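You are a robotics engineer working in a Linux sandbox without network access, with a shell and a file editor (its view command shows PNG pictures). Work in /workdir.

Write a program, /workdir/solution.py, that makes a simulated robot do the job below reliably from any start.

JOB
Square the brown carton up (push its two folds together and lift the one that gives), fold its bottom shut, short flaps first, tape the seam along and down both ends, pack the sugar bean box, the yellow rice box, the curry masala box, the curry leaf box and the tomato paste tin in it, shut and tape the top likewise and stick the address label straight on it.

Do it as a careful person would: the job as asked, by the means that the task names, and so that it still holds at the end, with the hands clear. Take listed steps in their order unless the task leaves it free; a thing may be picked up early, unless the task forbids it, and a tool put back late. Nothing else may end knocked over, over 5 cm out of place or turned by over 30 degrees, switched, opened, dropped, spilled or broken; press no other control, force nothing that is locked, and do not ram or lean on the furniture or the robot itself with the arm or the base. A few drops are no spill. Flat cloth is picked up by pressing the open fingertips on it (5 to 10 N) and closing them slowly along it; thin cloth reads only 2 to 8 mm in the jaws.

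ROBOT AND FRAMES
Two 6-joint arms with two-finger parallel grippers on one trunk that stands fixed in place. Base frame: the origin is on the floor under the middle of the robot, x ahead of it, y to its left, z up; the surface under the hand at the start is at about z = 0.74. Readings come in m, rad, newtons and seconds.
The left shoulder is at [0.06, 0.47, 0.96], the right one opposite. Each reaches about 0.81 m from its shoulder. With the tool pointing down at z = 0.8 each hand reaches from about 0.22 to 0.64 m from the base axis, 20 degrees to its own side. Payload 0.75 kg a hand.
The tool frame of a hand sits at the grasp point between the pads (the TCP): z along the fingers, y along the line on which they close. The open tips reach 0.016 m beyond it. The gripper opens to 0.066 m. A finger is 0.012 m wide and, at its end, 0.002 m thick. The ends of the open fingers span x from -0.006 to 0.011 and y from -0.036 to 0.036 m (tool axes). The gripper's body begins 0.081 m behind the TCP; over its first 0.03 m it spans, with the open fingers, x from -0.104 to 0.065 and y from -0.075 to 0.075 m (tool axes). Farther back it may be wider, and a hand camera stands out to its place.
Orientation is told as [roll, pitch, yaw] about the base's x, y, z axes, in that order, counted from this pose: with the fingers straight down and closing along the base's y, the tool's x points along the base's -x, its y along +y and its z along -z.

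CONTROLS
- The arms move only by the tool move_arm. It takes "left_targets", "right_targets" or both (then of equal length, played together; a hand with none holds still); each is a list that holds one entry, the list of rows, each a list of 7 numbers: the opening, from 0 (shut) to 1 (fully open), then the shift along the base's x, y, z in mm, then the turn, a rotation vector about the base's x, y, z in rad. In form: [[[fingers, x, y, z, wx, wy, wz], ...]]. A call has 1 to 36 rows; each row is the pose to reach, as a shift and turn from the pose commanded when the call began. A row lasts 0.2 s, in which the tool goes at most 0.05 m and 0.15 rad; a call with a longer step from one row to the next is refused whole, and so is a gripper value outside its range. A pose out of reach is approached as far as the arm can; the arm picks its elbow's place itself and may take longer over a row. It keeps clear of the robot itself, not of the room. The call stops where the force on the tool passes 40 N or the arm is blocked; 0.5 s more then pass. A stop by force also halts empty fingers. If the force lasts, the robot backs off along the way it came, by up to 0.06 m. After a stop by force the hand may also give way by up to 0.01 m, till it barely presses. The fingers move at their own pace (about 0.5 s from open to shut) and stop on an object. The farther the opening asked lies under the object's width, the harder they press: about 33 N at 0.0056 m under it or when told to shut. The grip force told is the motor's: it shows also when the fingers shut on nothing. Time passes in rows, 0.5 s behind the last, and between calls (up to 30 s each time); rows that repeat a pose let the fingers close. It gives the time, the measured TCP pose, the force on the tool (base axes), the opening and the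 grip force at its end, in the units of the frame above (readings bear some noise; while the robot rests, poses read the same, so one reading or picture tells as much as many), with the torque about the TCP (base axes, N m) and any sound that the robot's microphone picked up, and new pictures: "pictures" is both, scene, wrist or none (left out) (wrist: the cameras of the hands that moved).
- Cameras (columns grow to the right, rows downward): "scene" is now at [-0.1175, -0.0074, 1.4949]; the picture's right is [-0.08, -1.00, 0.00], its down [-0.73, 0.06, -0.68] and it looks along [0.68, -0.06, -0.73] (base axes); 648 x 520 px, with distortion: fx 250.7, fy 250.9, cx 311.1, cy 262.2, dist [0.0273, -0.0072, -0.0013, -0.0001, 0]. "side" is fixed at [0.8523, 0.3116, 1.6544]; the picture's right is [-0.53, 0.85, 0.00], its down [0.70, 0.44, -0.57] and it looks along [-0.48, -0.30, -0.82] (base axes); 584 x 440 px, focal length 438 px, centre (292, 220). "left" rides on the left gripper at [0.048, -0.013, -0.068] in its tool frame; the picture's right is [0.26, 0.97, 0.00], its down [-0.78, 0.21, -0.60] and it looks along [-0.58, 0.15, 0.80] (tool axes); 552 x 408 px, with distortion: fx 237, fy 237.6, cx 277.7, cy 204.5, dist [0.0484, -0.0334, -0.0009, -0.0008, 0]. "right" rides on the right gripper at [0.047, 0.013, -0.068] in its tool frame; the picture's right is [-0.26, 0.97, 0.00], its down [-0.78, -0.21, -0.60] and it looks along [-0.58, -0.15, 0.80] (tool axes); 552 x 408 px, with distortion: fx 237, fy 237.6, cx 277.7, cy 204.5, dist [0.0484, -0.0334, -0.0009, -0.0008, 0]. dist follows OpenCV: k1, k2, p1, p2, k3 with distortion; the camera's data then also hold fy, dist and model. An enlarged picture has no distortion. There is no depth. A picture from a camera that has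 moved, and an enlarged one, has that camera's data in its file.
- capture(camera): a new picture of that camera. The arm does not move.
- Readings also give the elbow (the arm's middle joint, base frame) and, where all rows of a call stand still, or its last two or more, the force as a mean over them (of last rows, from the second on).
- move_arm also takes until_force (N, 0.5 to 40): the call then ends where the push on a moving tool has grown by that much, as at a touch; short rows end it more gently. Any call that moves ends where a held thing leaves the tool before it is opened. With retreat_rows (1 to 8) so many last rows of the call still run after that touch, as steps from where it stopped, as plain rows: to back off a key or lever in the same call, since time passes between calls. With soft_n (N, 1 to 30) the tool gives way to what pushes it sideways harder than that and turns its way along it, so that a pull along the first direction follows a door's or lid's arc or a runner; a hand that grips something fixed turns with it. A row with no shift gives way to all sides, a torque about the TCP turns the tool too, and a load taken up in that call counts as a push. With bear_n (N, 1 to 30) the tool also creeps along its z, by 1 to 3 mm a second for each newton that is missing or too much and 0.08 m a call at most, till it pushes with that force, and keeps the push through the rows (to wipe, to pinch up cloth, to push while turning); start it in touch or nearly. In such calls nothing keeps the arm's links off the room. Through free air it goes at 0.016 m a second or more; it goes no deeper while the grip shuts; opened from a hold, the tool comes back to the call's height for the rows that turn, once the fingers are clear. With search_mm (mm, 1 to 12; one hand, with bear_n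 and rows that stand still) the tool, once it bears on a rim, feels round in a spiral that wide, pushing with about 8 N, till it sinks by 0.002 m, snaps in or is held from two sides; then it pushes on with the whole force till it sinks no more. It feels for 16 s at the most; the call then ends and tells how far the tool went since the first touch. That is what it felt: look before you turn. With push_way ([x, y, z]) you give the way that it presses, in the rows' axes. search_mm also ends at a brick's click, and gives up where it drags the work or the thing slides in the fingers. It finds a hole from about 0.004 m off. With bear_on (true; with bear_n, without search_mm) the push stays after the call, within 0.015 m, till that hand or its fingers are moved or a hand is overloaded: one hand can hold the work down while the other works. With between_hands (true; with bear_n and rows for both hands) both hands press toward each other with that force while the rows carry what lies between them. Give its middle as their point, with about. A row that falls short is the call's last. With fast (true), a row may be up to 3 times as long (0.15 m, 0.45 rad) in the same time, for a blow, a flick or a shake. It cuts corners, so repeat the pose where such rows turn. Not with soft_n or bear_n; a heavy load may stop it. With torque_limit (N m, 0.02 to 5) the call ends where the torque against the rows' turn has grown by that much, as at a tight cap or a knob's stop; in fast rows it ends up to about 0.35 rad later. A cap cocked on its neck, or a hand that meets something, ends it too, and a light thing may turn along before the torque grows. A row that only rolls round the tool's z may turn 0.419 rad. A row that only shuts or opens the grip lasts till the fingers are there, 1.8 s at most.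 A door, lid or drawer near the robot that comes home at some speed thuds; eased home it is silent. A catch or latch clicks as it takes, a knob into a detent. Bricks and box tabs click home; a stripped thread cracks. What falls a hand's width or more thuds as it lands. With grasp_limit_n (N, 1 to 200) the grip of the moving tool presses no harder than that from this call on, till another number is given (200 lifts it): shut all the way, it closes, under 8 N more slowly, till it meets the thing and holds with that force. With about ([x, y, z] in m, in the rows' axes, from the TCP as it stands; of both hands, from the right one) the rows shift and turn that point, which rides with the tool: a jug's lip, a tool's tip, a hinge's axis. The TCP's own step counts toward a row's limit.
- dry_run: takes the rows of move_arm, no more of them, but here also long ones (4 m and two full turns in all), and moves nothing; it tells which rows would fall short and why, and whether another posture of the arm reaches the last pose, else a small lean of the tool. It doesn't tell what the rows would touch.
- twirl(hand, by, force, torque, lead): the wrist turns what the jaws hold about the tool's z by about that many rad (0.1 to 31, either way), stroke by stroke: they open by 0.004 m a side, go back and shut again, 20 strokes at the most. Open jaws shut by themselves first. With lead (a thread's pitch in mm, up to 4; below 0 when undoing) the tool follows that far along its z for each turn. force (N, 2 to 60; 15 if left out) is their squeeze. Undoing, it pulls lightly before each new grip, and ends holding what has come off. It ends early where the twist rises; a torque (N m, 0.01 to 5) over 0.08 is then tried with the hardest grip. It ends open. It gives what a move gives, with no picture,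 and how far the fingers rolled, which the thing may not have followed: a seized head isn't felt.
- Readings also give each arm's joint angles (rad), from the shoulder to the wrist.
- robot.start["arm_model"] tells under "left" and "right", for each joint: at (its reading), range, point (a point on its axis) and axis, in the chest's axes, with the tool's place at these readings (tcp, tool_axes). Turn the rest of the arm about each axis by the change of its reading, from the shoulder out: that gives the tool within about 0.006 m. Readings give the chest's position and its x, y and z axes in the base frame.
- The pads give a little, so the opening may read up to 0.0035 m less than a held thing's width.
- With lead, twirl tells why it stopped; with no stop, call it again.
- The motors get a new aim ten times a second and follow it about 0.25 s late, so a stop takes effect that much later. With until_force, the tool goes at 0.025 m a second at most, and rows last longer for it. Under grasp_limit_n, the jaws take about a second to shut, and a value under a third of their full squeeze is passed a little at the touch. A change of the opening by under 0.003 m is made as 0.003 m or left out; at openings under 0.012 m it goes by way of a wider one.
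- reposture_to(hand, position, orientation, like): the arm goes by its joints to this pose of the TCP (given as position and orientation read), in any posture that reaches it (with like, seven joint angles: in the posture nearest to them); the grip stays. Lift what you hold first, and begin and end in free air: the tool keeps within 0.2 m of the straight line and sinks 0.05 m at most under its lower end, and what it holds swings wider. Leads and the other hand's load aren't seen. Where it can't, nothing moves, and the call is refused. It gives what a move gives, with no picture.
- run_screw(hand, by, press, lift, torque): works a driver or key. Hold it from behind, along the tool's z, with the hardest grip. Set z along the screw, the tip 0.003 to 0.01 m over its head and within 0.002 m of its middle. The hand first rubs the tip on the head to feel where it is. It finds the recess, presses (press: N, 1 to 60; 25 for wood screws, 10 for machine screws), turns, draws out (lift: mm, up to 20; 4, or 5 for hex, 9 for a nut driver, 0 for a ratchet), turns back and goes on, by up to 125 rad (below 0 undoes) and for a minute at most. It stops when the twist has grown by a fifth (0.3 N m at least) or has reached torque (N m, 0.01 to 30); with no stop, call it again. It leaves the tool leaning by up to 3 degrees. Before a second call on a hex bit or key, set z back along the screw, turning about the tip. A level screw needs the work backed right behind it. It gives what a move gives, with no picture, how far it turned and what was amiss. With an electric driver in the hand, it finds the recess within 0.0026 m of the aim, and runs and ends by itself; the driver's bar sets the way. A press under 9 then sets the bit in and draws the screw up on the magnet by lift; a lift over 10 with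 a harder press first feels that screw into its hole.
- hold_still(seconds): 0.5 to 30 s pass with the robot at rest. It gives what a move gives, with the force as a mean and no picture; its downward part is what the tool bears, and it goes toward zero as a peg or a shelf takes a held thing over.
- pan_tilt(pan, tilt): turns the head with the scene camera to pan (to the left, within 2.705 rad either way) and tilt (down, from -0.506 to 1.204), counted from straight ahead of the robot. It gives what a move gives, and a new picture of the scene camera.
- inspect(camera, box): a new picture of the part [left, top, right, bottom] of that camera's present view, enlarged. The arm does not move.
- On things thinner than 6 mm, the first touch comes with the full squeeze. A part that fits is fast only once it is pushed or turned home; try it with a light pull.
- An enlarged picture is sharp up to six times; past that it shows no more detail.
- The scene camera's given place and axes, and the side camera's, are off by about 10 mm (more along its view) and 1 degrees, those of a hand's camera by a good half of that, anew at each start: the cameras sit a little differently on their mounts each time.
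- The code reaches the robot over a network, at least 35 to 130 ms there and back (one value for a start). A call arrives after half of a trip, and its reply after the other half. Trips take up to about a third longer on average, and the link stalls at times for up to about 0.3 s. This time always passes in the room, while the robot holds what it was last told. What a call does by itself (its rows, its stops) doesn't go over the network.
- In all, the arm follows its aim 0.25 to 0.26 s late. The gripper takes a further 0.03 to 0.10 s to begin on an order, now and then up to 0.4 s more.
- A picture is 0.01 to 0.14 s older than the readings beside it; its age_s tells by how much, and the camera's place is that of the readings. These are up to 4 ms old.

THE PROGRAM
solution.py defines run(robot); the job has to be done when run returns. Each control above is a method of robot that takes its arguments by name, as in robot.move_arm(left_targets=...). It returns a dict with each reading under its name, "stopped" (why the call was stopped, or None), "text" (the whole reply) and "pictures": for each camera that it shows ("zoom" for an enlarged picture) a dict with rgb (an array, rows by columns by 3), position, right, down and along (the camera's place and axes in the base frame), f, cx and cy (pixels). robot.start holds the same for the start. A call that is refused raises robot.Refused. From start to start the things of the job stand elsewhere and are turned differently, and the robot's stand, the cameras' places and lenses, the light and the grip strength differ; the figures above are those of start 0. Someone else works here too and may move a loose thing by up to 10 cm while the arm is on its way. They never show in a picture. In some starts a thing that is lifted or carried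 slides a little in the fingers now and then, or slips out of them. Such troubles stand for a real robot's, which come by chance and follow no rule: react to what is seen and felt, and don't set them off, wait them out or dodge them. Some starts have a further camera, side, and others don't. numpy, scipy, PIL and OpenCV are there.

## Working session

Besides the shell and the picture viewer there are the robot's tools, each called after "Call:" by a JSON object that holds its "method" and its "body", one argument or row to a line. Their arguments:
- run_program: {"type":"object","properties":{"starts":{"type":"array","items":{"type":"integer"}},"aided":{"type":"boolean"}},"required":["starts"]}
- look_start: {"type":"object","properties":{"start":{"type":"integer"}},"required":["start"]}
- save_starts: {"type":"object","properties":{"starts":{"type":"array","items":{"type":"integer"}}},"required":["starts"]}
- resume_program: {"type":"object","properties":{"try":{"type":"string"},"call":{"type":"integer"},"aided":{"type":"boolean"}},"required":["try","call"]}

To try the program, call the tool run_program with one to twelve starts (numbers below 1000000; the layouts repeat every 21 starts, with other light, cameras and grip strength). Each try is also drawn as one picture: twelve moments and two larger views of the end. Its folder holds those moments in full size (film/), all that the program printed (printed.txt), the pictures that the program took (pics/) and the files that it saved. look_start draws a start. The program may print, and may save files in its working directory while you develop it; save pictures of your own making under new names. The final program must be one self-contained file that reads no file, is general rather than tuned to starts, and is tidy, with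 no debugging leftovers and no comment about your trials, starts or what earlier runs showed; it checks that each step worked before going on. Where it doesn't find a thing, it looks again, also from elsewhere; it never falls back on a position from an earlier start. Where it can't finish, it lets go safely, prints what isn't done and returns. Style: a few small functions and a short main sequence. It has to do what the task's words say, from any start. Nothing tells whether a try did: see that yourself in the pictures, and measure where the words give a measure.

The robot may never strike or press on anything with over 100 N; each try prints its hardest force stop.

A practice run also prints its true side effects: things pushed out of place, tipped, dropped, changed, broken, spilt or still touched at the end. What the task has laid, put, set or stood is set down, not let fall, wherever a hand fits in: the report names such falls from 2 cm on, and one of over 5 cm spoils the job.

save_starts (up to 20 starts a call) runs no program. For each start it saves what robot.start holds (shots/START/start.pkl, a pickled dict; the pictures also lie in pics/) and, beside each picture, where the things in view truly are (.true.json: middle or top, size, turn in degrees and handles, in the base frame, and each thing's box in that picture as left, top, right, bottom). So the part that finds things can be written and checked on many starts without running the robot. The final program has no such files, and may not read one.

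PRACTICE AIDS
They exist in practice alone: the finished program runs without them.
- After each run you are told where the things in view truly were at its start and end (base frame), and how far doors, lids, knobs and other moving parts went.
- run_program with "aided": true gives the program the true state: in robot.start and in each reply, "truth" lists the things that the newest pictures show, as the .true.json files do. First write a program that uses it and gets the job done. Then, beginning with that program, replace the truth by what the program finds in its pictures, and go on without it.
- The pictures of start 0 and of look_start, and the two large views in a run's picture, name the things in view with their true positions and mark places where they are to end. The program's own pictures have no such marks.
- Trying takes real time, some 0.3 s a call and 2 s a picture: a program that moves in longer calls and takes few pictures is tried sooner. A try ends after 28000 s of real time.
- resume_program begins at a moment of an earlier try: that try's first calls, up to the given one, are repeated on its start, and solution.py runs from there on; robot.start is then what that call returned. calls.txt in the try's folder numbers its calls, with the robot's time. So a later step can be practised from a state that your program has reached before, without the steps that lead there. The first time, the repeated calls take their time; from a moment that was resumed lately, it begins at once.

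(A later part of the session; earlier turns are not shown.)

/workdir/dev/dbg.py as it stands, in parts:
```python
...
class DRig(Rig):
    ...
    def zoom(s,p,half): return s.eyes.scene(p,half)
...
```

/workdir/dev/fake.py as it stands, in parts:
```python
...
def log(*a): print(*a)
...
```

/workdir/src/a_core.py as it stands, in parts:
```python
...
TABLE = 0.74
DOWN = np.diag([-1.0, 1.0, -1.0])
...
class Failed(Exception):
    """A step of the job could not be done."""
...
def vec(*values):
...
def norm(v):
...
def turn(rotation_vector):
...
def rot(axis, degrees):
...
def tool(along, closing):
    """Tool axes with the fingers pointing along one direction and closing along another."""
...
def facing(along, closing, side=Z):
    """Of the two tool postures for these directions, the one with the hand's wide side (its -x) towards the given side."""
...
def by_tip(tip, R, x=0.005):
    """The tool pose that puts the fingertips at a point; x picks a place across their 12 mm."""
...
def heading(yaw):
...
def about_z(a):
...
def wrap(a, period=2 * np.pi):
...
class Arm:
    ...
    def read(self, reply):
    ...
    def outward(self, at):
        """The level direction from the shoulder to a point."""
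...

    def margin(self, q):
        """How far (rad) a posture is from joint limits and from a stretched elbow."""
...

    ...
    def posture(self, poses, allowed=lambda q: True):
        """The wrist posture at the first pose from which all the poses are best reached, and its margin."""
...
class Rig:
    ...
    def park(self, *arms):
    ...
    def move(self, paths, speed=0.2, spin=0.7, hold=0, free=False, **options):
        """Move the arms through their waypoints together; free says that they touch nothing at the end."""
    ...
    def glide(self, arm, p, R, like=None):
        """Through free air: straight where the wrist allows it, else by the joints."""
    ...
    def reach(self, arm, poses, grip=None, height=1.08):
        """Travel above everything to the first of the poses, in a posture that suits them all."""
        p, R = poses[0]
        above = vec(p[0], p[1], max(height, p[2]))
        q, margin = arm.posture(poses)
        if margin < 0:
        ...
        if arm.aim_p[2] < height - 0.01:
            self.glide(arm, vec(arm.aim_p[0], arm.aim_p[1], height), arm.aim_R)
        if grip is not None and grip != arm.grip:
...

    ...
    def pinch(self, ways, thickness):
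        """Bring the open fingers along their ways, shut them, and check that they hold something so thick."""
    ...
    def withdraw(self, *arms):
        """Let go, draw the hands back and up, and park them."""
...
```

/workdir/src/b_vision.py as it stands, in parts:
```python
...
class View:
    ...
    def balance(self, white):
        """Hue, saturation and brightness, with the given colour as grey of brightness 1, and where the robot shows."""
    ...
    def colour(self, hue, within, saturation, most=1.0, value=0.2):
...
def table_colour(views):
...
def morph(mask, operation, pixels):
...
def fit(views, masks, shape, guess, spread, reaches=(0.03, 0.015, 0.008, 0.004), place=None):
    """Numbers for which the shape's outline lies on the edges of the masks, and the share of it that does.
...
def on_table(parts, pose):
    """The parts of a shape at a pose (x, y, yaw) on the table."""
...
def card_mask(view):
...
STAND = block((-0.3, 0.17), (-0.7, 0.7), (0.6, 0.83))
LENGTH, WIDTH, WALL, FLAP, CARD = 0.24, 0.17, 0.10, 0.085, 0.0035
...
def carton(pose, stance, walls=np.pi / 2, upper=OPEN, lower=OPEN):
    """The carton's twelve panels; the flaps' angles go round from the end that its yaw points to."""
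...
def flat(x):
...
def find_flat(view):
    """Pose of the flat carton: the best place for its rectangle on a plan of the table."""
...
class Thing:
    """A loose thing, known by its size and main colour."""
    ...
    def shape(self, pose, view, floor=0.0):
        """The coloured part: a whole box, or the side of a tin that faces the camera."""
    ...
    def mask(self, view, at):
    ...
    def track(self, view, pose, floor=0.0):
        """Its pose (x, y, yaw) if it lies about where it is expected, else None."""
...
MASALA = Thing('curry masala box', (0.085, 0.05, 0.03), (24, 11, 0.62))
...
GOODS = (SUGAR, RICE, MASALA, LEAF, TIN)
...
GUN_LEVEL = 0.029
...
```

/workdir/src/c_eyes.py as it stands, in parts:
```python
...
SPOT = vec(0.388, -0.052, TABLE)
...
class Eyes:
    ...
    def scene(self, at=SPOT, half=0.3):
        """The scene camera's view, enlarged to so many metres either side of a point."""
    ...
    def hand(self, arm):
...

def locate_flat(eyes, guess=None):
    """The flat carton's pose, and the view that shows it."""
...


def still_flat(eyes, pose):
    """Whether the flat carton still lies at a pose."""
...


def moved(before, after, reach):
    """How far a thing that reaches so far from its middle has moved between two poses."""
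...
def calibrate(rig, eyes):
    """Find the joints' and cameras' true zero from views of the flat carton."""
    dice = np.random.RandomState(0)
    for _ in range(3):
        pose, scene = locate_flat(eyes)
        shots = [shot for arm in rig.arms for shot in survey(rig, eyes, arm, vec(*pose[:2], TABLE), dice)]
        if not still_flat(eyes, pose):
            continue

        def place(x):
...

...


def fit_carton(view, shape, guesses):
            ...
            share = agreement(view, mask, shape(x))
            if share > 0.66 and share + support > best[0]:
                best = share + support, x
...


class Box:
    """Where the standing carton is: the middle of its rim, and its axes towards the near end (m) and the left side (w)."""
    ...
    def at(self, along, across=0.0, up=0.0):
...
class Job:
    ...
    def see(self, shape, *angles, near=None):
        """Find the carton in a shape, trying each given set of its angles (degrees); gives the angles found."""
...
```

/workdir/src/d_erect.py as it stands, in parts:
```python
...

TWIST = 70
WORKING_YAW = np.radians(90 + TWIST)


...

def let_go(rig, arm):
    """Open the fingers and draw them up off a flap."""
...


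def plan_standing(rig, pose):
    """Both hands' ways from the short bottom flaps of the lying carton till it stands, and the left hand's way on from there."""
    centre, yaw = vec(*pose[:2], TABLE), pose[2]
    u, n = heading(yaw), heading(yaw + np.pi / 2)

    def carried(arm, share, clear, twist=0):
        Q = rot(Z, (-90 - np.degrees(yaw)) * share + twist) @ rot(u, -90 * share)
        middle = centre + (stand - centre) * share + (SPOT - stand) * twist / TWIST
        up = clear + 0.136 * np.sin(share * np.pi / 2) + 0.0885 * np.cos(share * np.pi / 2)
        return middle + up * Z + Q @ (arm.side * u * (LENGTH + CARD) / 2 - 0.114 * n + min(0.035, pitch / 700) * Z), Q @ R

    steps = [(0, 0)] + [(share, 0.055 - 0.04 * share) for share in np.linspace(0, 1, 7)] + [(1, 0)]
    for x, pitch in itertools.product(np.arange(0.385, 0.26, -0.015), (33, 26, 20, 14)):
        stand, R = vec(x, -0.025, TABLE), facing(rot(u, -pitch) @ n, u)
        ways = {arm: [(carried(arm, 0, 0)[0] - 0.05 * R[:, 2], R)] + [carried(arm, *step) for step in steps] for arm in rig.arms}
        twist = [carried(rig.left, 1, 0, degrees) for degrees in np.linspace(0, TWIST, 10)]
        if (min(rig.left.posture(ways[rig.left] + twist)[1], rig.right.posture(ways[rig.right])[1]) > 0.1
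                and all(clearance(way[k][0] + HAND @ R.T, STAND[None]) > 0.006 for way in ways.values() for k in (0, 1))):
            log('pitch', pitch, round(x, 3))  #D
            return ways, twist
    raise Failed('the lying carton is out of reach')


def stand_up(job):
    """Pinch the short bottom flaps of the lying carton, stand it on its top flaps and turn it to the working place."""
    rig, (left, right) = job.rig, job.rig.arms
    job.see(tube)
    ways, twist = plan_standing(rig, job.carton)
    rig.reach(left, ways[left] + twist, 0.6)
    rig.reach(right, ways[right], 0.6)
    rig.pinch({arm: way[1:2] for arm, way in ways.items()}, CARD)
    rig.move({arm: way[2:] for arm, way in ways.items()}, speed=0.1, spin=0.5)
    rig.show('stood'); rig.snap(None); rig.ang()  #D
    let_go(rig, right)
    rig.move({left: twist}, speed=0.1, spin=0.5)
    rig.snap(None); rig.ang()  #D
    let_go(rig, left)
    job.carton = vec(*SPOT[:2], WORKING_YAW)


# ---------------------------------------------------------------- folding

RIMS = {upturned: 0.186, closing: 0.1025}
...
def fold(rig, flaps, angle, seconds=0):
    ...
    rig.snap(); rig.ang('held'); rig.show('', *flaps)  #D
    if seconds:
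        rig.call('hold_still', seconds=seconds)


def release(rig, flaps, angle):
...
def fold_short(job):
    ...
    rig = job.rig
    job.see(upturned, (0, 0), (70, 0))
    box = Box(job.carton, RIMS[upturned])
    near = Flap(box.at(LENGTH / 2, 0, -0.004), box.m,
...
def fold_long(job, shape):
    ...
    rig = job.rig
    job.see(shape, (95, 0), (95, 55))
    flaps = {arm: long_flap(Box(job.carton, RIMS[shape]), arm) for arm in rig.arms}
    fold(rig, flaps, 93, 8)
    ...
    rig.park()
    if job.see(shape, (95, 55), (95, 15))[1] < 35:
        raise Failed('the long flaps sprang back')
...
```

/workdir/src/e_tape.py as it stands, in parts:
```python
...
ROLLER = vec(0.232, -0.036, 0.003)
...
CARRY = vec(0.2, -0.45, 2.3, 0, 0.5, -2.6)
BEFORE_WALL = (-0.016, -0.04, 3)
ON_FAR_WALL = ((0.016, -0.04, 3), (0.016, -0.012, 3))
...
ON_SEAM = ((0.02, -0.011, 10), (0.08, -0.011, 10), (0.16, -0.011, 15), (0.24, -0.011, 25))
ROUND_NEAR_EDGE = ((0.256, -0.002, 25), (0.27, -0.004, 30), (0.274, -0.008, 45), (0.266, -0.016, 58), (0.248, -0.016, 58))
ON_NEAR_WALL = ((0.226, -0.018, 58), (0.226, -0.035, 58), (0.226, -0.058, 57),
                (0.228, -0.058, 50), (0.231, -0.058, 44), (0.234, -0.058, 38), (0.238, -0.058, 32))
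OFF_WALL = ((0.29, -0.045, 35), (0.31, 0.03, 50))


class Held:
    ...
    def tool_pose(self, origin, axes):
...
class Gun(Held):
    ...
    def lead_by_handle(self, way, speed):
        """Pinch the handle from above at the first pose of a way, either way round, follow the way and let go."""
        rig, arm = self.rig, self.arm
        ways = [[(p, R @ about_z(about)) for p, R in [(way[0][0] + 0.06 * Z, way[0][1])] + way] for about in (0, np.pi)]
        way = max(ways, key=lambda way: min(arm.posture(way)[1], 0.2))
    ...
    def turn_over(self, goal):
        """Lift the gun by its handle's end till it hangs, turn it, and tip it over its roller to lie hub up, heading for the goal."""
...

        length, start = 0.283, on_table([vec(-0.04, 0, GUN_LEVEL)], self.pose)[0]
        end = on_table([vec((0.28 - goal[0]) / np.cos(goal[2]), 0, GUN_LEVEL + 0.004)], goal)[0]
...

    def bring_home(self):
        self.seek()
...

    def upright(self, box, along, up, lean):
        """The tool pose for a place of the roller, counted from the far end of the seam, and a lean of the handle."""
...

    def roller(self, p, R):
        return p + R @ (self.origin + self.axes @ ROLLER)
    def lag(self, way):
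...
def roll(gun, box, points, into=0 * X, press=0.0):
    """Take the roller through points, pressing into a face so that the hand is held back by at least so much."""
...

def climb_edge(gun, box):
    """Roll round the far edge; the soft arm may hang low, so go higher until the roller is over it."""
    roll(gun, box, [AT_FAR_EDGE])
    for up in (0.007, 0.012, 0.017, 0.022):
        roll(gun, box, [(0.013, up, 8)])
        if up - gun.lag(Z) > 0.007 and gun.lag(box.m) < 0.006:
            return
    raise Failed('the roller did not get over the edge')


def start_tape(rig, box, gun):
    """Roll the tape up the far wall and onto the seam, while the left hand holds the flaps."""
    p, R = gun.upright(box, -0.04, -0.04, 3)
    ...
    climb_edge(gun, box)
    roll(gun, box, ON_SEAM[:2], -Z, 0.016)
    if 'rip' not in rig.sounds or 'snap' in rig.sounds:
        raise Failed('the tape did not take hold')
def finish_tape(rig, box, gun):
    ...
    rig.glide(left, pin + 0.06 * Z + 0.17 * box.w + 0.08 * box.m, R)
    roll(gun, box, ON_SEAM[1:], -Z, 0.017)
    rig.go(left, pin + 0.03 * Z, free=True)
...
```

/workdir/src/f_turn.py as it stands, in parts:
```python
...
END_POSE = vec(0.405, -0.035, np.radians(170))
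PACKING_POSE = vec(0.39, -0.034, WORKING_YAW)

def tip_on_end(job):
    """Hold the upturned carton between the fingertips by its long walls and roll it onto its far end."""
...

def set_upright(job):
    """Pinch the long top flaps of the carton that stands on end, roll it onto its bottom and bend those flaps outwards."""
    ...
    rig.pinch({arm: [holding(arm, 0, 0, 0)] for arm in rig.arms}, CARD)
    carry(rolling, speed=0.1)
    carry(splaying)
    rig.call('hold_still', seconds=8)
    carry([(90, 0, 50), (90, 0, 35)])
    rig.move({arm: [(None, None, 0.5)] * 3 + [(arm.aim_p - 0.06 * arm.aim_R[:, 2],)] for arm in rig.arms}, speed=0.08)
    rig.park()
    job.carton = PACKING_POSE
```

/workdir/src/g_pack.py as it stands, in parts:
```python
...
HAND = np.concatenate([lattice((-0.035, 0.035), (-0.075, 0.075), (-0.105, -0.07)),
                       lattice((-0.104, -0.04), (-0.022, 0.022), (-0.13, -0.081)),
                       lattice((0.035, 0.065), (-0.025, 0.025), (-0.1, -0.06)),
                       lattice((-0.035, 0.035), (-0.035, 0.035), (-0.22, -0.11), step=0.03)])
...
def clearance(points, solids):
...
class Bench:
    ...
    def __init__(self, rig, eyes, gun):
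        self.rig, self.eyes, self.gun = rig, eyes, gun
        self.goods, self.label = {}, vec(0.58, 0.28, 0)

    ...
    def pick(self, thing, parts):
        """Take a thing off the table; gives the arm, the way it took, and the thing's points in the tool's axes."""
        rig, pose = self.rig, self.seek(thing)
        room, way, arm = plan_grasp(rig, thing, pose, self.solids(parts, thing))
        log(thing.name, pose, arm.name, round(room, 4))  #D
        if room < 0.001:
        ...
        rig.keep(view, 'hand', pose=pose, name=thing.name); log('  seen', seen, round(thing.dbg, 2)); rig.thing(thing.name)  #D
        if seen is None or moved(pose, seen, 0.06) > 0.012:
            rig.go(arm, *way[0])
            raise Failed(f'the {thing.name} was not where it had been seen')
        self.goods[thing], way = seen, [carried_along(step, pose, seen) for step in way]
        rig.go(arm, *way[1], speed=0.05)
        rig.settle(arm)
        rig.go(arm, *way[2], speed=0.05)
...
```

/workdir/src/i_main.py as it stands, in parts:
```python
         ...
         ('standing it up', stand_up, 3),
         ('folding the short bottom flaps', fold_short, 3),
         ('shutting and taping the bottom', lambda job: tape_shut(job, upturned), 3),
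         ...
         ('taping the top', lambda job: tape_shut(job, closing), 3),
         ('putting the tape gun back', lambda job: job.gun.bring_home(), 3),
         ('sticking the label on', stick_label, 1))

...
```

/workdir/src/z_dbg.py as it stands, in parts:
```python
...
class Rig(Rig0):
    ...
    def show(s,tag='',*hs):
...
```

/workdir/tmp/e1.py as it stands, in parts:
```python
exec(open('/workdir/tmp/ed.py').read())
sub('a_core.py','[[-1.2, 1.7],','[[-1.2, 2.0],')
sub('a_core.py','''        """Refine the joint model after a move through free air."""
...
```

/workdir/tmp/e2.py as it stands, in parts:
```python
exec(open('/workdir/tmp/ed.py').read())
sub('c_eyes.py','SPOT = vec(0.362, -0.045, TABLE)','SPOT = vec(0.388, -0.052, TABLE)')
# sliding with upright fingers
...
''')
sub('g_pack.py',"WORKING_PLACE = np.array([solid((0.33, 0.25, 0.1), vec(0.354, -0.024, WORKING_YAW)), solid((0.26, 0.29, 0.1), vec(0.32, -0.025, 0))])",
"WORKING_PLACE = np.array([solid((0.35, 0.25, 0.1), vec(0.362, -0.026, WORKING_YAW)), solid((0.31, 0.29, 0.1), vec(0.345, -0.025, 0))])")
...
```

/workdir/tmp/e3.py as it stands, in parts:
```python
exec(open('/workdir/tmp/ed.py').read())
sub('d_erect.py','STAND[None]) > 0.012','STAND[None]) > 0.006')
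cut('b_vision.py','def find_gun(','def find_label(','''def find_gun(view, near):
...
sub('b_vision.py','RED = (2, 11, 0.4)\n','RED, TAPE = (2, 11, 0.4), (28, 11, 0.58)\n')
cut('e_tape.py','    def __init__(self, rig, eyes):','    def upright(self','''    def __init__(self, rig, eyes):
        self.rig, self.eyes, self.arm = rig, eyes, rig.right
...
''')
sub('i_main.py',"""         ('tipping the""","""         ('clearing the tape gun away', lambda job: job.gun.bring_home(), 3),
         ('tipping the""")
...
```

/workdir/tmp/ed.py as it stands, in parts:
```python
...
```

```bash
cd /workdir; cp -r src tmp/src_082; cat > tmp/e.py <<'EOF'
exec(open('/workdir/tmp/ed.py').read())
# --- taping
cut('e_tape.py',"BEFORE_WALL =","ROUND_NEAR_EDGE",'''
# Places of the roller: along the seam, above it, the handle's lean, and a shift and cant that offset the arm's sideways give.
BEFORE_WALL = (-0.016, -0.04, 3)
ON_FAR_WALL = [(0.016, up, 3, 0.004) for up in (-0.04, -0.012)]
ON_SEAM = [(along, -0.011, lean, -0.006, cant) for along, lean, cant in ((0.08, 10, 3.3), (0.16, 15, 3.3), (0.24, 25, 2.5))]
''')
sub('e_tape.py',"""ROUND_NEAR_EDGE = ((0.256, -0.002, 25), (0.27, -0.004, 30), (0.274, -0.008, 45), (0.266, -0.016, 58), (0.248, -0.016, 58))
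ON_NEAR_WALL = ((0.226, -0.018, 58), (0.226, -0.035, 58), (0.226, -0.058, 57),
                (0.228, -0.058, 50), (0.231, -0.058, 44), (0.234, -0.058, 38), (0.238, -0.058, 32))
OFF_WALL = ((0.29, -0.045, 35), (0.31, 0.03, 50))
""","""ROUND_NEAR_EDGE = [(0.256, -0.002, 25), (0.27, -0.004, 30), (0.274, -0.008, 45), (0.266, -0.016, 58), (0.248, -0.016, 58)]
ON_NEAR_WALL = [(0.226, -0.018, 58), (0.226, -0.035, 58), (0.226, -0.058, 57),
                (0.228, -0.058, 50), (0.231, -0.058, 44), (0.234, -0.058, 38), (0.238, -0.058, 32)]
OFF_WALL = [(0.29, -0.045, 35), (0.31, 0.03, 50)]
""")
cut('e_tape.py',"    def upright(self","    def roller(",'''    def upright(self, box, along, up, lean, across=0.0, cant=0.0):
        """The tool pose for a place of the roller, counted from the far end of the seam."""
        axes = rot(box.m, cant) @ rot(box.w, -lean) @ np.column_stack([-Z, -box.m, -box.w])
        return self.tool_pose(box.at(along - 0.122, across, up + 0.0025) - axes @ ROLLER, axes)

''')
cut('e_tape.py',"def climb_edge","def start_tape",'''def climb_edge(gun, box):
    """Roll from where the far wall is felt onto the seam; the soft arm may hang low, so go higher until the roller is over the edge."""
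    wall = (gun.roller(gun.arm.p, gun.arm.R) - box.at(-0.122)) @ box.m
    roll(gun, box, [(wall + 0.014, 0.001, 5)])
    for up in (0.007, 0.012, 0.017, 0.022):
        roll(gun, box, [(wall + 0.019, up, 8)])
        if up - gun.lag(Z) > 0.007 and gun.lag(box.m) < 0.006:
            return roll(gun, box, [(wall + 0.03, *ON_SEAM[0][1:]), ON_SEAM[0]], -Z, 0.017)
    raise Failed('the roller did not get over the edge')


''')
sub('e_tape.py',"    roll(gun, box, ON_SEAM[:2], -Z, 0.016)\n","")
sub('e_tape.py',"roll(gun, box, ON_SEAM[1:], -Z, 0.017)","roll(gun, box, ON_SEAM, -Z, 0.017)")
# --- gun recovery
sub('e_tape.py',"[(way[0][0] + 0.06 * Z, way[0][1])] + way]","[(way[0][0] - 0.06 * way[0][1][:, 2], way[0][1])] + way]")
cut('e_tape.py',"        length, start = 0.283","    def bring_home",'''        arm, length, start = self.arm, 0.283, on_table([vec(-0.04, 0, GUN_LEVEL)], self.pose)[0]
        end = on_table([vec((0.28 - goal[0]) / np.cos(goal[2]), 0, GUN_LEVEL + 0.004)], goal)[0]
        half_turn, high = np.pi * (self.side < 0), TABLE + length + 0.05
        arc = [hand(end + length * ((1 - np.cos(a)) * heading(goal[2]) + (np.sin(a) - 0.1 * np.sin(a) ** 4) * Z), goal[2], 25 * np.sin(a))
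               for a in np.radians(np.linspace(90, 0, 10))]
        lifted, middle = (arm.within(vec(*at[:2], high), 0.45) for at in (start, (start + arc[0][0]) / 2))
        stretch = np.arcsin(min(norm(start - arm.within(start, 0.55)) / 0.2, 0.7)) * np.cross(arm.outward(start), Z)
        spin = wrap(goal[2] + half_turn - self.pose[2])
        self.lead_by_handle([(start, turn(stretch) @ hand(start, self.pose[2])[1]), hand(lifted, self.pose[2])]
                            + [hand(middle, self.pose[2] + t * spin) for t in (0.25, 0.5, 0.75, 1)]
                            + [(p, R @ about_z(half_turn)) for p, R in [(vec(*arc[0][0][:2], high), arc[0][1])] + arc], 0.07)

    def bring(self, goal):
        """Get the lying gun to a pose, hub up."""
        if self.side < 0 or abs(wrap(goal[2] - self.pose[2])) > 0.7 or norm((self.pose - self.arm.shoulder)[:2]) > 0.56:
            self.turn_over(goal)
        if self.side > 0 and moved(self.pose, goal, 0.05) > 0.015:
            self.lead_by_handle([(vec(*pose[:2], TABLE + GUN_LEVEL), about_z(pose[2]) @ DOWN) for pose in (self.pose, goal)], 0.04)
        if self.side < 0 or moved(self.pose, goal, 0.05) > 0.025:
            raise Failed('the tape gun did not get to its place')

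''')
sub('a_core.py','''    def margin(self, q):''','''    def within(self, at, radius):
        """A point, drawn in level to so far from the shoulder if it lies farther."""
        return at - max((at - self.shoulder) @ self.outward(at) - radius, 0) * self.outward(at)

    def margin(self, q):''')
sub('a_core.py',"""        above = vec(p[0], p[1], max(height, p[2]))
        q, margin""","""        wrist = vec(p[0], p[1], max(height, p[2])) - 0.2 * R[:, 2]
        above = arm.within(wrist, np.sqrt(0.59 ** 2 - (wrist - arm.shoulder)[2] ** 2)) + 0.2 * R[:, 2]
        q, margin""")
sub('a_core.py',"""            self.glide(arm, vec(arm.aim_p[0], arm.aim_p[1], height), arm.aim_R)""","""            self.glide(arm, vec(*arm.aim_p[:2], height), arm.aim_R)""")
# --- folding check
sub('d_erect.py',"""    if seconds:
        rig.call('hold_still', seconds=seconds)
""","""    if any(norm(arm.aim_p - arm.p) > 0.028 for arm in flaps):
        release(rig, flaps, angle)
        raise Failed('a flap did not give way')
    if seconds:
        rig.call('hold_still', seconds=seconds)
""")
# --- standing up
cut('d_erect.py',"def plan_standing","# ---------------------------------------------------------------- folding",'''def plan_standing(rig, pose):
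    """Both hands' ways from the short bottom flaps of the lying carton till it stands, and its pose then."""
    centre, yaw = vec(*pose[:2], TABLE), pose[2]
    u, n = heading(yaw), heading(yaw + np.pi / 2)

    def carried(arm, share, clear):
        Q = rot(Z, (-90 - np.degrees(yaw)) * share) @ rot(u, -90 * share)
        up = clear + 0.136 * np.sin(share * np.pi / 2) + 0.0885 * np.cos(share * np.pi / 2)
        held = arm.side * u * (LENGTH + CARD) / 2 - 0.114 * n + min(0.035, pitch / 700) * Z
        return centre + (stand - centre) * share + up * Z + Q @ held, Q @ R

    steps = [(0, 0)] + [(share, 0.055 - 0.04 * share) for share in np.linspace(0, 1, 7)] + [(1, 0)]
    for x, pitch in itertools.product(np.arange(0.37, 0.26, -0.015), (33, 26, 20, 14)):
        stand, R = vec(x, -0.025, TABLE), facing(rot(u, -pitch) @ n, u)
        ways = {arm: [(carried(arm, 0, 0)[0] - 0.05 * R[:, 2], R)] + [carried(arm, *step) for step in steps] for arm in rig.arms}
        if all(arm.posture(way)[1] > 0.1 and all(clearance(p + HAND @ R.T, STAND[None]) > 0.006 for p, _ in way[:2])
               for arm, way in ways.items()):
            log('pitch', pitch, round(x, 3))  #D
            return ways, vec(*stand[:2], np.pi / 2)
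    raise Failed('the lying carton is out of reach')


def carry_by_flaps(rig, ways):
    """Pinch a flap with each hand at the second pose of its way, follow the ways and let go; a stop is left to the next look."""
    for arm, way in ways.items():
        rig.reach(arm, way, 0.6)
    rig.pinch({arm: way[1:2] for arm, way in ways.items()}, CARD)
    with contextlib.suppress(Failed):
        rig.move({arm: way[2:] for arm, way in ways.items()}, speed=0.1, spin=0.5)
    rig.show('carried'); rig.snap(); rig.ang()  #D
    rig.withdraw()


def stand_up(job):
    """Pinch the short bottom flaps of the lying carton and stand it on its top flaps."""
    job.see(tube)
    ways, standing = plan_standing(job.rig, job.carton)
    carry_by_flaps(job.rig, ways)
    job.see(upturned, (0, 0), near=standing)


def turn_endwise(job):
    """Lift the upturned carton by its short flaps, clear of the table's edge, and turn it to the working place."""
    def way(arm, lean, side):
        def holding(share, clear):
            box = Box(job.carton[:3] + share * (WORKING_POSE - job.carton[:3]), RIMS[upturned])
            return box.at(-arm.side * (LENGTH + CARD) / 2, 0, 0.064 + clear), facing(lean * box.w - Z, box.m, side * box.w)

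        p, R = holding(0, 0)
        return [(p - 0.05 * R[:, 2], R), (p, R)] + [holding(share, 0.014) for share in np.linspace(0, 1, 8)] + [holding(1, 0)]

    def best_way(arm):
        return max((way(arm, arm.side * lean, side) for lean in (0.3, 0.15, 0.45, 0, 0.6) for side in (arm.side, -arm.side)),
                   key=lambda poses: min(arm.posture(poses)[1], 0.2))

    job.see(upturned, (0, 0))
    carry_by_flaps(job.rig, {arm: best_way(arm) for arm in job.rig.arms})
    job.see(upturned, (0, 0), near=WORKING_POSE)
    if moved(job.carton[:3], WORKING_POSE, 0.12) > 0.025:
        raise Failed('the carton did not get to the working place')


''')
sub('d_erect.py',"""TWIST = 70
WORKING_YAW = np.radians(90 + TWIST)
""","""WORKING_YAW = np.radians(160)
WORKING_POSE = vec(*SPOT[:2], WORKING_YAW)
""")
sub('i_main.py',"""         ('folding the short""","""         ('turning it to the working place', turn_endwise, 3),
         ('folding the short""")
sub('i_main.py',"""         ('putting the tape gun back', lambda job: job.gun.bring_home(), 3),
         ('sticking the label on', stick_label, 1))""","""         ('sticking the label on', stick_label, 1),
         ('putting the tape gun back', lambda job: job.gun.bring_home(), 3))""")
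sub('c_eyes.py',"if share > 0.66 and share + support > best[0]:","if share > 0.66 and support > 0.4 and share + support > best[0]:")
EOF
python3 tmp/e.py; cat > tmp/t9.py <<'EOF'
exec(open('/workdir/tmp/fake.py').read())
def carry_by_flaps(rig,ways):
    print('   ',[(round(a.posture(w)[1],2),np.round(a.posture(w)[0],1),np.round(w[1][1][:,2],2),np.round(w[1][1][:,0],1)) for a,w in ways.items()])
for pose in ([.34,-.02,-80],[.34,.03,-100],[.386,.01,-78],[.42,.07,-91],[.46,-.05,-70],[.36,-.08,-84]):
    pose=vec(*pose[:2],np.radians(pose[2])); j=fake_job(pose); w,st=plan_standing(j.rig,pose); print(pose,st,np.degrees(np.arcsin(-w[j.rig.left][1][1][2,2])).round())
for pose in ([.295,-.025,90],[.31,-.025,85],[.37,-.025,90],[.33,.03,110],[.3,0,174],[.42,.03,140]):
    j=fake_job(vec(*pose[:2],np.radians(pose[2]))); print(pose)
    try: turn_endwise(j)
    except Failed: pass
EOF
python3 tmp/t9.py
```

```text
[ 0.34  -0.02  -1.396] [ 0.31  -0.025  1.571] 33.0
[ 0.34   0.03  -1.745] [ 0.31  -0.025  1.571] 33.0
[ 0.386  0.01  -1.361] [ 0.31  -0.025  1.571] 33.0
[ 0.42   0.07  -1.588] [ 0.37  -0.025  1.571] 20.0
[ 0.46  -0.05  -1.222] [ 0.34  -0.025  1.571] 26.0
[ 0.36  -0.08  -1.466] [ 0.31  -0.025  1.571] 33.0
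[0.295, -0.025, 90]
    [(np.float64(0.35), array([ 0.9,  0.5,  1. ,  0.2,  1.8, -2.2]), array([-0.29,  0.  , -0.96]), array([ 1. , -0. , -0.3])), (np.float64(0.42), array([ 1.1,  0. ,  1.7, -0.3,  1.3,  1.1]), array([ 0.29, -0.  , -0.96]), array([-1. ,  0. , -0.3]))]
[0.31, -0.025, 85]
    [(np.float64(0.26), array([ 0.9,  0.6,  0.9,  0.2,  1.9, -2.3]), array([-0.29,  0.03, -0.96]), array([ 1. , -0.1, -0.3])), (np.float64(0.42), array([ 1.1,  0. ,  1.6, -0.3,  1.4,  1.2]), array([ 0.29, -0.03, -0.96]), array([-1. ,  0.1, -0.3]))]
[0.37, -0.025, 90]
    [(np.float64(0.32), array([ 0.8,  0.6,  0.8,  0.1,  1.9, -2.3]), array([-0.15,  0.  , -0.99]), array([ 1. , -0. , -0.1])), (np.float64(0.42), array([ 0.9,  0.1,  1.5, -0.2,  1.3,  1. ]), array([ 0.29, -0.  , -0.96]), array([-1. ,  0. , -0.3]))]
[0.33, 0.03, 110]
    [(np.float64(0.51), array([ 0.8,  0.2,  1.4,  0.3,  1.7, -2. ]), array([-0.27, -0.1 , -0.96]), array([ 0.9,  0.3, -0.3])), (np.float64(0.42), array([ 1. ,  0.3,  1.3, -0.2,  1.3,  0.7]), array([ 0.27,  0.1 , -0.96]), array([-0.9, -0.3, -0.3]))]
[0.3, 0, 174]
    [(np.float64(0.53), array([ 1.3,  0.2,  1.5,  0.1,  1.2, -0.4]), array([-0.03, -0.29, -0.96]), array([ 0.1,  1. , -0.3])), (np.float64(0.32), array([ 0.8,  0.7,  0.7,  0.2,  1.6, -0.6]), array([ 0.03,  0.29, -0.96]), array([-0.1, -1. , -0.3]))]
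[0.42, 0.03, 140]
    [(np.float64(0.51), array([ 0.8,  0.3,  1.3,  0.3,  1.5, -1.5]), array([-0.18, -0.22, -0.96]), array([ 0.6,  0.7, -0.3])), (np.float64(0.39), array([ 0.7,  0.6,  0.8,  0.1,  1.3, -0.2]), array([ 0.26,  0.31, -0.91]), array([-0.6, -0.7, -0.4]))]
```

```bash
cd /workdir; cat > tmp/e.py <<'EOF'
exec(open('/workdir/tmp/ed.py').read())
cut('d_erect.py',"def let_go","def plan_standing",'''def let_go(rig, *arms):
    """Open the fingers and draw them up off what they held."""
    rig.move({arm: [(None, None, 0.5)] for arm in arms}, hold=2)
    rig.move({arm: [(arm.aim_p + 0.06 * Z, tool(-Z, arm.aim_R[:, 1]))] for arm in arms}, speed=0.08)
    rig.park(*arms)


''')
sub('d_erect.py',"""rig.snap(); rig.ang()  #D
    rig.withdraw()
""","""rig.snap(); rig.ang()  #D
    let_go(rig, *ways)
""")
cut('f_turn.py',"def tip_on_end","def set_upright",'''def carry_by_walls(rig, pose, goal, tip=0):
    """Hold the upturned carton between the fingertips by its long walls, bring it to a pose and tip it by so many degrees."""
    box, press = Box(pose, 0), 0.0

    def holding(arm, share, clear, gap=0.0):
        t, (x, y, yaw) = np.radians(tip * share), box.pose + (goal - box.pose) * share
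        Q = about_z(yaw - box.pose[2]) @ turn(t * box.w)
        middle = vec(x, y, TABLE + clear + 0.136 * np.cos(t) + 0.1235 * np.sin(t))
        touch = middle + Q @ (0.03 * box.m * tip / 90 + 0.015 * Z - arm.side * (WIDTH / 2 + CARD + gap - press) * box.w)
        return by_tip(touch, Q @ facing(arm.side * box.w, box.m))

    def carry(*steps, **options):
        """Move both hands; gives how hard they then squeeze."""
        rig.move({arm: [holding(arm, *step) for step in steps] for arm in rig.arms}, **options)
        log('squeeze', round(press, 4), [round(float(arm.lag(arm.side * box.w)), 4) for arm in rig.arms], rig.left.force, rig.right.force)  #D
        return np.mean([arm.lag(arm.side * box.w) for arm in rig.arms])

    steps = [(share, 0.012) for share in np.linspace(0, 1, 10)] + [(1, 0)]
    for arm in rig.arms:
        rig.reach(arm, [holding(arm, *step) for step in [(0, 0.03, 0.03), (0, 0)] + steps], 1.0, height=1.02)
    carry((0, 0, 0.012), speed=0.05, free=True)
    rig.settle(*rig.arms)
    while (squeeze := carry((0, 0), speed=0.03)) < 0.008:
        press += min(0.0095 - squeeze, 0.006)
        if press > 0.025:
            raise Failed('the carton is not between the hands')
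    for part in (steps[:4], steps[4:7], steps[7:]):
        press += np.clip(0.009 - carry(*part, speed=0.1, spin=0.5), -0.002, 0.003)
        rig.snap(); rig.ang()  #D
    carry((1, 0, press + 0.025), (1, 0.1, press + 0.04), speed=0.08)
    rig.park()


def see_at_work(job, shape, *angles):
    """Find the standing carton and give its flaps' angles; while it is empty, bring it back if it has left the working place."""
    found = job.see(shape, *angles)
    if shape is upturned and moved(job.carton[:3], WORKING_POSE, 0.12) > 0.035:
        carry_by_walls(job.rig, job.carton, WORKING_POSE)
        return job.see(shape, found, near=WORKING_POSE)
    return found


def tip_on_end(job):
    """Roll the upturned carton onto its far end."""
    job.see(upturned, (90, 90))
    carry_by_walls(job.rig, job.carton, END_POSE, 90)
    job.see(on_end, near=END_POSE)


''')
sub('f_turn.py',"""    carry(rolling, speed=0.1)
    carry(splaying)
    rig.call('hold_still', seconds=8)
    carry([(90, 0, 50), (90, 0, 35)])
""","""    with contextlib.suppress(Failed):
        carry(rolling, speed=0.1)
        carry(splaying)
        rig.call('hold_still', seconds=8)
        carry([(90, 0, 50), (90, 0, 35)])
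""")
sub('f_turn.py',"    job.carton = PACKING_POSE","    job.see(opened, (-35, -35), (0, 0), near=PACKING_POSE)")
sub('d_erect.py',"    job.see(upturned, (0, 0), (70, 0))\n","    see_at_work(job, upturned, (0, 0), (70, 0))\n")
sub('d_erect.py',"    job.see(shape, (95, 0), (95, 55))\n","    see_at_work(job, shape, (95, 0), (95, 55), (90, 85))\n")
sub('d_erect.py',"(95, 55), (95, 15))[1] < 35","(95, 55), (95, 15), (90, 85))[1] < 35")
EOF
python3 tmp/e.py; cut -c1-150 runs/082_start57/log.txt | grep -v " [lr] p\[\|kw=\|lw=" | head -40; cut -c1-150 runs/082_start61/log.txt | grep -v " [lr] p\[" | head -20
```

```text
still flat 0.0001 0.98
calibration 0.78 24 [ 0.5061 -0.1198 -1.4425]
checkpoint 57 finding the carton 68 cpu 7
gun lies [ 0.495  -0.4389  0.2109] 1 home [ 0.495  -0.4389  0.2109]
[58] gun [[0.579, -0.408, 0.769], 12.0, 0]
room [ 0.5061 -0.1198 -1.4423] [ 0.      0.02   -0.0873] ['curry masala box']
curry masala box [0.5197 0.1405 0.0399] left 0.01
  seen [ 0.5202  0.1403 -0.0032] 0.76
[81] curry masala box [[0.526, 0.137, 0.755], 1.0, 0]
[85]  STOP stopped in row 6 (left hand): the held thing left the tool; the commanded pose is now the measured one
[85] TROUBLE stopped in row 6 (left hand): the held thing left the tool; the commanded pose is now the measured one set_aside:1881 pick:1840
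curry masala box [ 0.5143  0.1422 -0.0426] left 0.01
  seen None 0.37
[96] curry masala box [[0.52, 0.138, 0.755], -5.0, 0]
[97] TROUBLE the curry masala box was not where it had been seen set_aside:1881 pick:1828
curry masala box [ 0.5143  0.1422 -0.0449] left 0.01
  seen None 0.37
[105] curry masala box [[0.52, 0.138, 0.755], -5.0, 0]
[106] TROUBLE the curry masala box was not where it had been seen set_aside:1881 pick:1828
curry masala box [ 0.5143  0.142  -0.0477] left 0.01
  seen None 0.37
[114] curry masala box [[0.52, 0.138, 0.755], -5.0, 0]
[115] TROUBLE the curry masala box was not where it had been seen set_aside:1881 pick:1828
[116] TROUBLE the curry masala box was not where it had been seen attempt:1158 make_room:1084
gun lies [ 0.4949 -0.4388  0.211 ] 1 home [ 0.495  -0.4389  0.2109]
[120] gun [[0.579, -0.408, 0.769], 12.0, 0]
room [ 0.5061 -0.1199 -1.4425] [ 0.      0.02   -0.0873] ['curry masala box']
curry masala box [ 0.5143  0.142  -0.0495] left 0.01
  seen None 0.44
[136] curry masala box [[0.52, 0.138, 0.755], -5.0, 0]
[137] TROUBLE the curry masala box was not where it had been seen set_aside:1881 pick:1828
curry masala box [ 0.5143  0.1421 -0.0481] left 0.01
  seen None 0.42
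[145] curry masala box [[0.52, 0.138, 0.755], -5.0, 0]
[146] TROUBLE the curry masala box was not where it had been seen set_aside:1881 pick:1828
curry masala box [ 0.5143  0.142  -0.0475] left 0.01
  seen None 0.42
[154] curry masala box [[0.52, 0.138, 0.755], -5.0, 0]
[155] TROUBLE the curry masala box was not where it had been seen set_aside:1881 pick:1828
curry masala box [ 0.5143  0.1421 -0.0448] left 0.01
still flat 0.0109 0.84
still flat 0.0109 0.84
still flat 0.0109 0.84
[161] TROUBLE the flat carton was not seen well enough get_ready:2047 calibrate:957
[162]  fbf=0 lbf=0 lw=2 rbf=-0 ([0.432, 0.092, 0.742], -94.0, 0)
[201] REFUSED reposture_to it found no way there; nothing moved
still flat 0.0107 0.84
still flat 0.0109 0.84
still flat 0.0107 0.84
[319] TROUBLE the flat carton was not seen well enough get_ready:2047 calibrate:957
[320]  fbf=0 lbf=0 lw=2 rbf=-0 ([0.432, 0.092, 0.742], -94.0, 0)
FAILED finding the carton the flat carton was not seen well enough
```

```bash
cd /workdir; cat > tmp/f4.py <<'EOF'
exec(open('/workdir/tmp/s.py').read())
ims=[]
for f in ['v081','v096','v136']:
    d=loadv(f'runs/082_start57/{f}_hand.pkl','left'); v=d['v']; m=MASALA.mask(v,vec(*d['pose'][:2],TABLE)); im=bgr(v)
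    cv2.drawContours(im,cv2.findContours(np.uint8(m),cv2.RETR_LIST,cv2.CHAIN_APPROX_NONE)[0],-1,(0,255,0),1); ims.append(dots(im,v,MASALA.shape(d['pose'],v)))
whole=picview('runs/082_start61/pics/000_scene.png'); white=table_colour([whole])
fs=sorted(glob.glob('runs/082_start61/pics/*zoom.png')); print(fs[:4])
V=[picview(f).balance(white) for f in fs[:3]]
g=find_flat(V[0]); print(g)
x=g
for v in V[1:3]:
    x,s=fit([v],[card_mask(v)],flat,x,vec(0.03, 0.03, 0.1), (0.05, 0.03, 0.015, 0.008, 0.004)); print(x,s)
    im=bgr(v); cv2.drawContours(im,cv2.findContours(np.uint8(card_mask(v)),cv2.RETR_LIST,cv2.CHAIN_APPROX_NONE)[0],-1,(0,255,0),1); ims.append(dots(im,v,flat(x)))
tile(ims,3,560)
EOF
python3 tmp/f4.py
```

```text
['runs/082_start61/pics/003_zoom.png', 'runs/082_start61/pics/004_zoom.png', 'runs/082_start61/pics/066_zoom.png', 'runs/082_start61/pics/067_zoom.png']
[ 0.44   0.01  -1.571]
[ 0.439  0.014 -1.657] 0.35135135135135137
[ 0.438  0.004 -1.658] 0.44966442953020136
```

View /workdir/tmp/m.png

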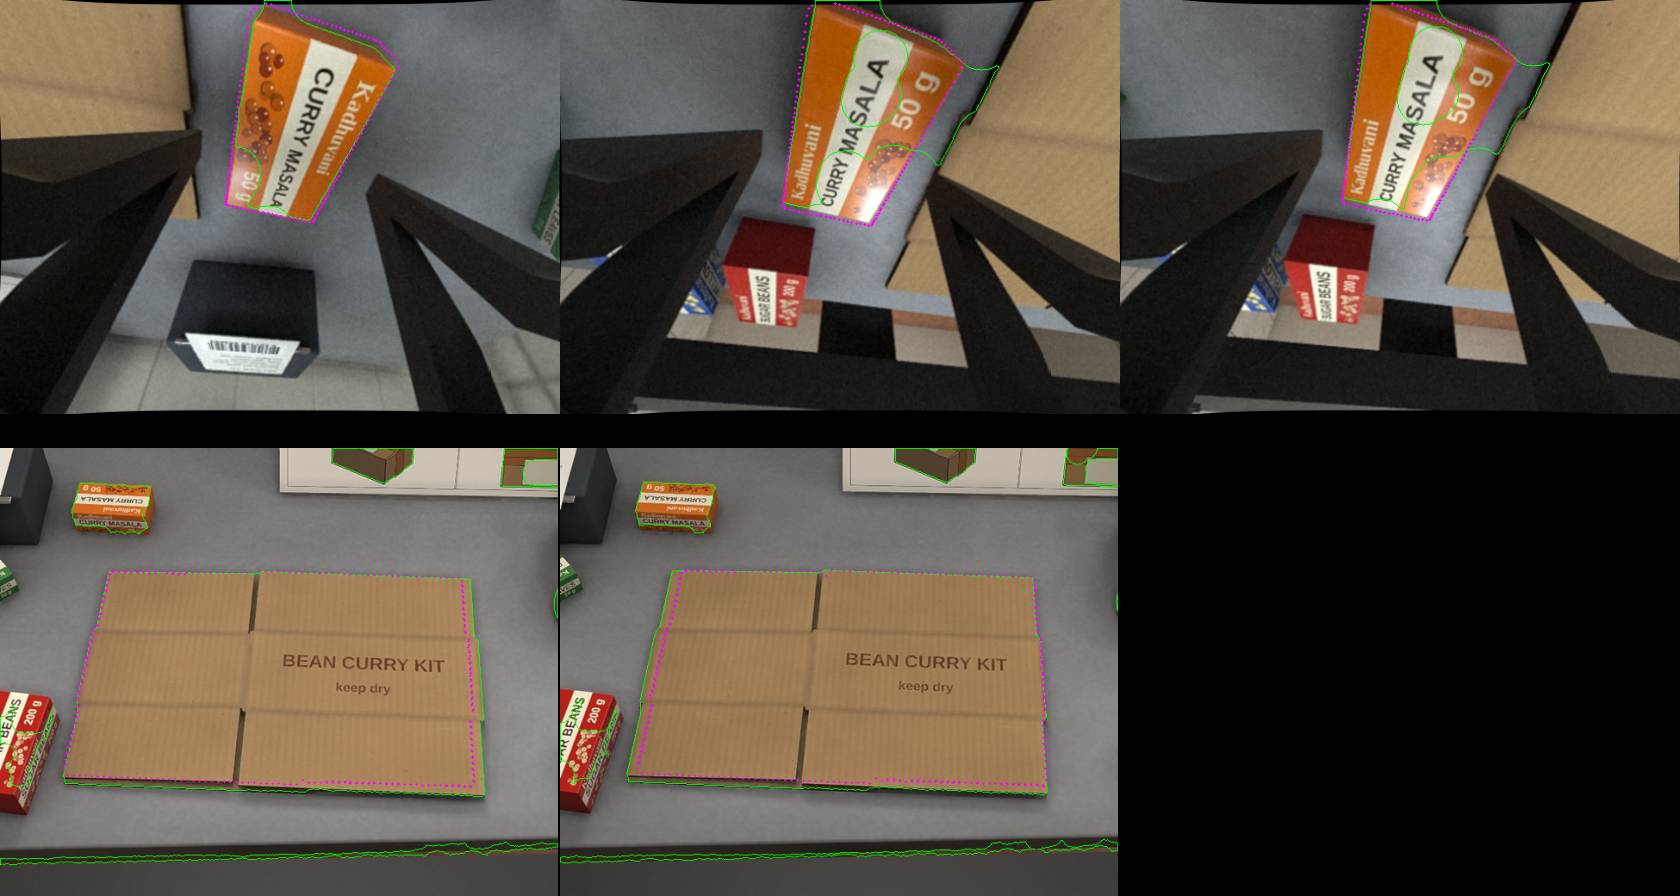

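```bash
cd /workdir; cat > tmp/e.py <<'EOF'
exec(open('/workdir/tmp/ed.py').read())
cut('c_eyes.py',"def locate_flat","def still_flat",'''def locate_flat(eyes, guess=None, reaches=(0.05, 0.03, 0.015, 0.008, 0.004)):
    """The flat carton's pose, and the view that shows it."""
    guess = find_flat(eyes.scene(half=0.5)) if guess is None else guess
    view = eyes.scene(vec(*guess[:2], TABLE), 0.3)
    return fit([view], [card_mask(view)], flat, guess, vec(0.03, 0.03, 0.1), reaches)[0], view


''')
sub('c_eyes.py',"    dice = np.random.RandomState(0)\n","    dice, roughly = np.random.RandomState(0), (0.06, 0.05, 0.05)\n")
sub('c_eyes.py',"pose, scene = locate_flat(eyes)\n","pose, scene = locate_flat(eyes, None, roughly)\n")
sub('c_eyes.py',"        if not still_flat(eyes, pose):\n            continue","        if moved(pose, locate_flat(eyes, pose, roughly)[0], 0.2) > 0.005:\n            continue")
sub('g_pack.py',"""        if seen is None or moved(pose, seen, 0.06) > 0.012:
            rig.go(arm, *way[0])
            raise Failed(f'the {thing.name} was not where it had been seen')
""","""        if seen is None or moved(pose, seen, 0.06) > 0.012:
            doubted, self.doubted, seen = self.doubted, pose, pose
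            if doubted is None or norm((doubted - pose)[:2]) > 0.004:
                rig.go(arm, *way[0])
                raise Failed(f'the {thing.name} was not where it had been seen')
""")
sub('g_pack.py',"self.goods, self.label = {}, vec(0.58, 0.28, 0)","self.goods, self.label, self.doubted = {}, vec(0.58, 0.28, 0), None")
sub('g_pack.py','''the thing's points in the tool's axes."""
        rig, pose''','''the thing's points in the tool's axes.

        If the hand's camera misses it, the head looks again, and is believed if it finds it unmoved."""
        rig, pose''')
EOF
python3 tmp/e.py; cat > tmp/f5.py <<'EOF'
exec(open('/workdir/tmp/s.py').read())
TH={t.name:t for t in GOODS}
def m2(self,view,at):
    scale=view.scale(at)
    return morph(morph(view.colour(*self.colour), cv2.MORPH_OPEN, 0.002 * scale), cv2.MORPH_CLOSE, self.bridge * scale)
m1=Thing.mask; R={}
_fit=fit; S=[0]
def fit(*a,**k):
    r=_fit(*a,**k); S[0]=r; return r
for f in sorted(glob.glob('runs/0[78]*/v*_hand.pkl')):
    d=pickle.load(open(f,'rb')); side='left' if d['view']['position'][1]>-.1 else 'right'
    if 'name' not in d or d['name'] not in TH: continue
    d=loadv(f,side); th=TH[d['name']]; t=next((t for t in d['truth'] or [] if t['name']==th.name),None)
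    if t is None or norm(vec(*t['centre'][:2])-d['pose'][:2])>.02: continue
    row=[]
    for m in (m1,m2):
        Thing.mask=m; th.track(d['v'],d['pose']); x,s=S[0]; row+=[s,moved(x,d['pose'],.06*(not th.round))]
    R.setdefault(th.name,[]).append(row)
for n,r in R.items():
    r=np.array(r); print(n,len(r),'sup pct',np.percentile(r[:,0],[0,10,50]),np.percentile(r[:,2],[0,10,50]),'moved',np.percentile(r[:,1],[50,90,100]),np.percentile(r[:,3],[50,90,100]))
EOF
python3 tmp/f5.py; tail -30 runs/082_start57/log.txt | grep -A3 "room\|TROUBLE" | cut -c1-170 | head -20
```

```text
sugar bean box 30 sup pct [0.379 0.664 0.941] [0.656 0.679 0.941] moved [0.001 0.003 0.005] [0.001 0.003 0.004]
yellow rice box 18 sup pct [0.703 0.731 0.978] [0.721 0.767 0.978] moved [0.002 0.004 0.005] [0.002 0.004 0.005]
curry masala box 35 sup pct [0.356 0.416 0.759] [0.485 0.527 0.759] moved [0.003 0.005 0.007] [0.002 0.005 0.006]
curry leaf box 16 sup pct [0.477 0.573 0.847] [0.855 0.879 0.99 ] moved [0.003 0.004 0.005] [0.003 0.005 0.005]
tomato paste tin 20 sup pct [0.634 0.644 0.738] [0.637 0.652 0.737] moved [0.003 0.005 0.006] [0.003 0.005 0.006]
[208] TROUBLE the left hand cannot reach [0.47 0.02 0.84] attempt:1158 make_room:1086 slide_flat:1068 touch_down:1055 reach:390
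[208]  l p[0.332 0.418 1.048] dp[ 2 -2 -2] dR[ 0.2  0.6 -0.6] f[ 4 -1  2] w0.059 q[ 0.2 -0.3  1.9 -0.   1.5  0.2]
[208]  r p[ 0.331 -0.42   1.048] dp[ 1  0 -2] dR[-0.1  0.5  0.2] f[ 0 -1 -1] w0.066 q[ 0.2 -0.3  1.9  0.   1.5  0.2]
[209]  kbf=0 kw=178 ([0.5, -0.039, 0.742], -83.0, 0)
--
room [ 0.5062 -0.1198 -1.4424] [ 0.      0.02   -0.0873] []
[221] TROUBLE the left hand cannot reach [0.47 0.02 0.84] attempt:1158 make_room:1086 slide_flat:1068 touch_down:1055 reach:390
[221]  l p[0.334 0.419 1.049] dp[ 4 -1 -1] dR[-0.   0.2  0. ] f[ 6 -2  2] w0.059 q[ 0.2 -0.3  1.9  0.   1.5  0.2]
[221]  r p[ 0.331 -0.42   1.048] dp[ 1  0 -2] dR[-0.1  0.5  0.2] f[ 1 -1  0] w0.066 q[ 0.2 -0.3  1.9  0.   1.5  0.2]
[222]  kbf=0 kw=178 rbf=-0 ([0.5, -0.039, 0.742], -83.0, 0)
--
room [ 0.5061 -0.1198 -1.4425] [ 0.      0.02   -0.0873] []
[234] TROUBLE the left hand cannot reach [0.47 0.02 0.84] attempt:1158 make_room:1086 slide_flat:1068 touch_down:1055 reach:390
[234]  l p[0.334 0.419 1.048] dp[ 4 -1 -2] dR[-0.  0.  0.] f[ 5 -2  2] w0.059 q[ 0.2 -0.3  1.9  0.   1.5  0.2]
[234]  r p[ 0.331 -0.42   1.048] dp[ 1  0 -2] dR[-0.1  0.5  0.2] f[ 0  0 -1] w0.066 q[ 0.2 -0.3  1.9  0.   1.5  0.2]
[235]  kbf=0 kw=178 rbf=-0 ([0.5, -0.039, 0.742], -83.0, 0)
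[235] TROUBLE the left hand cannot reach [0.47 0.02 0.84] square_up:1163
[235]  l p[0.334 0.419 1.048] dp[ 4 -1 -2] dR[-0.  0.  0.] f[ 5 -2  2] w0.059 q[ 0.2 -0.3  1.9  0.   1.5  0.2]
[235]  r p[ 0.331 -0.42   1.048] dp[ 1  0 -2] dR[-0.1  0.5  0.2] f[ 0  0 -1] w0.066 q[ 0.2 -0.3  1.9  0.   1.5  0.2]
[236]  kbf=0 kw=178 rbf=-0 ([0.5, -0.039, 0.742], -83.0, 0)
```

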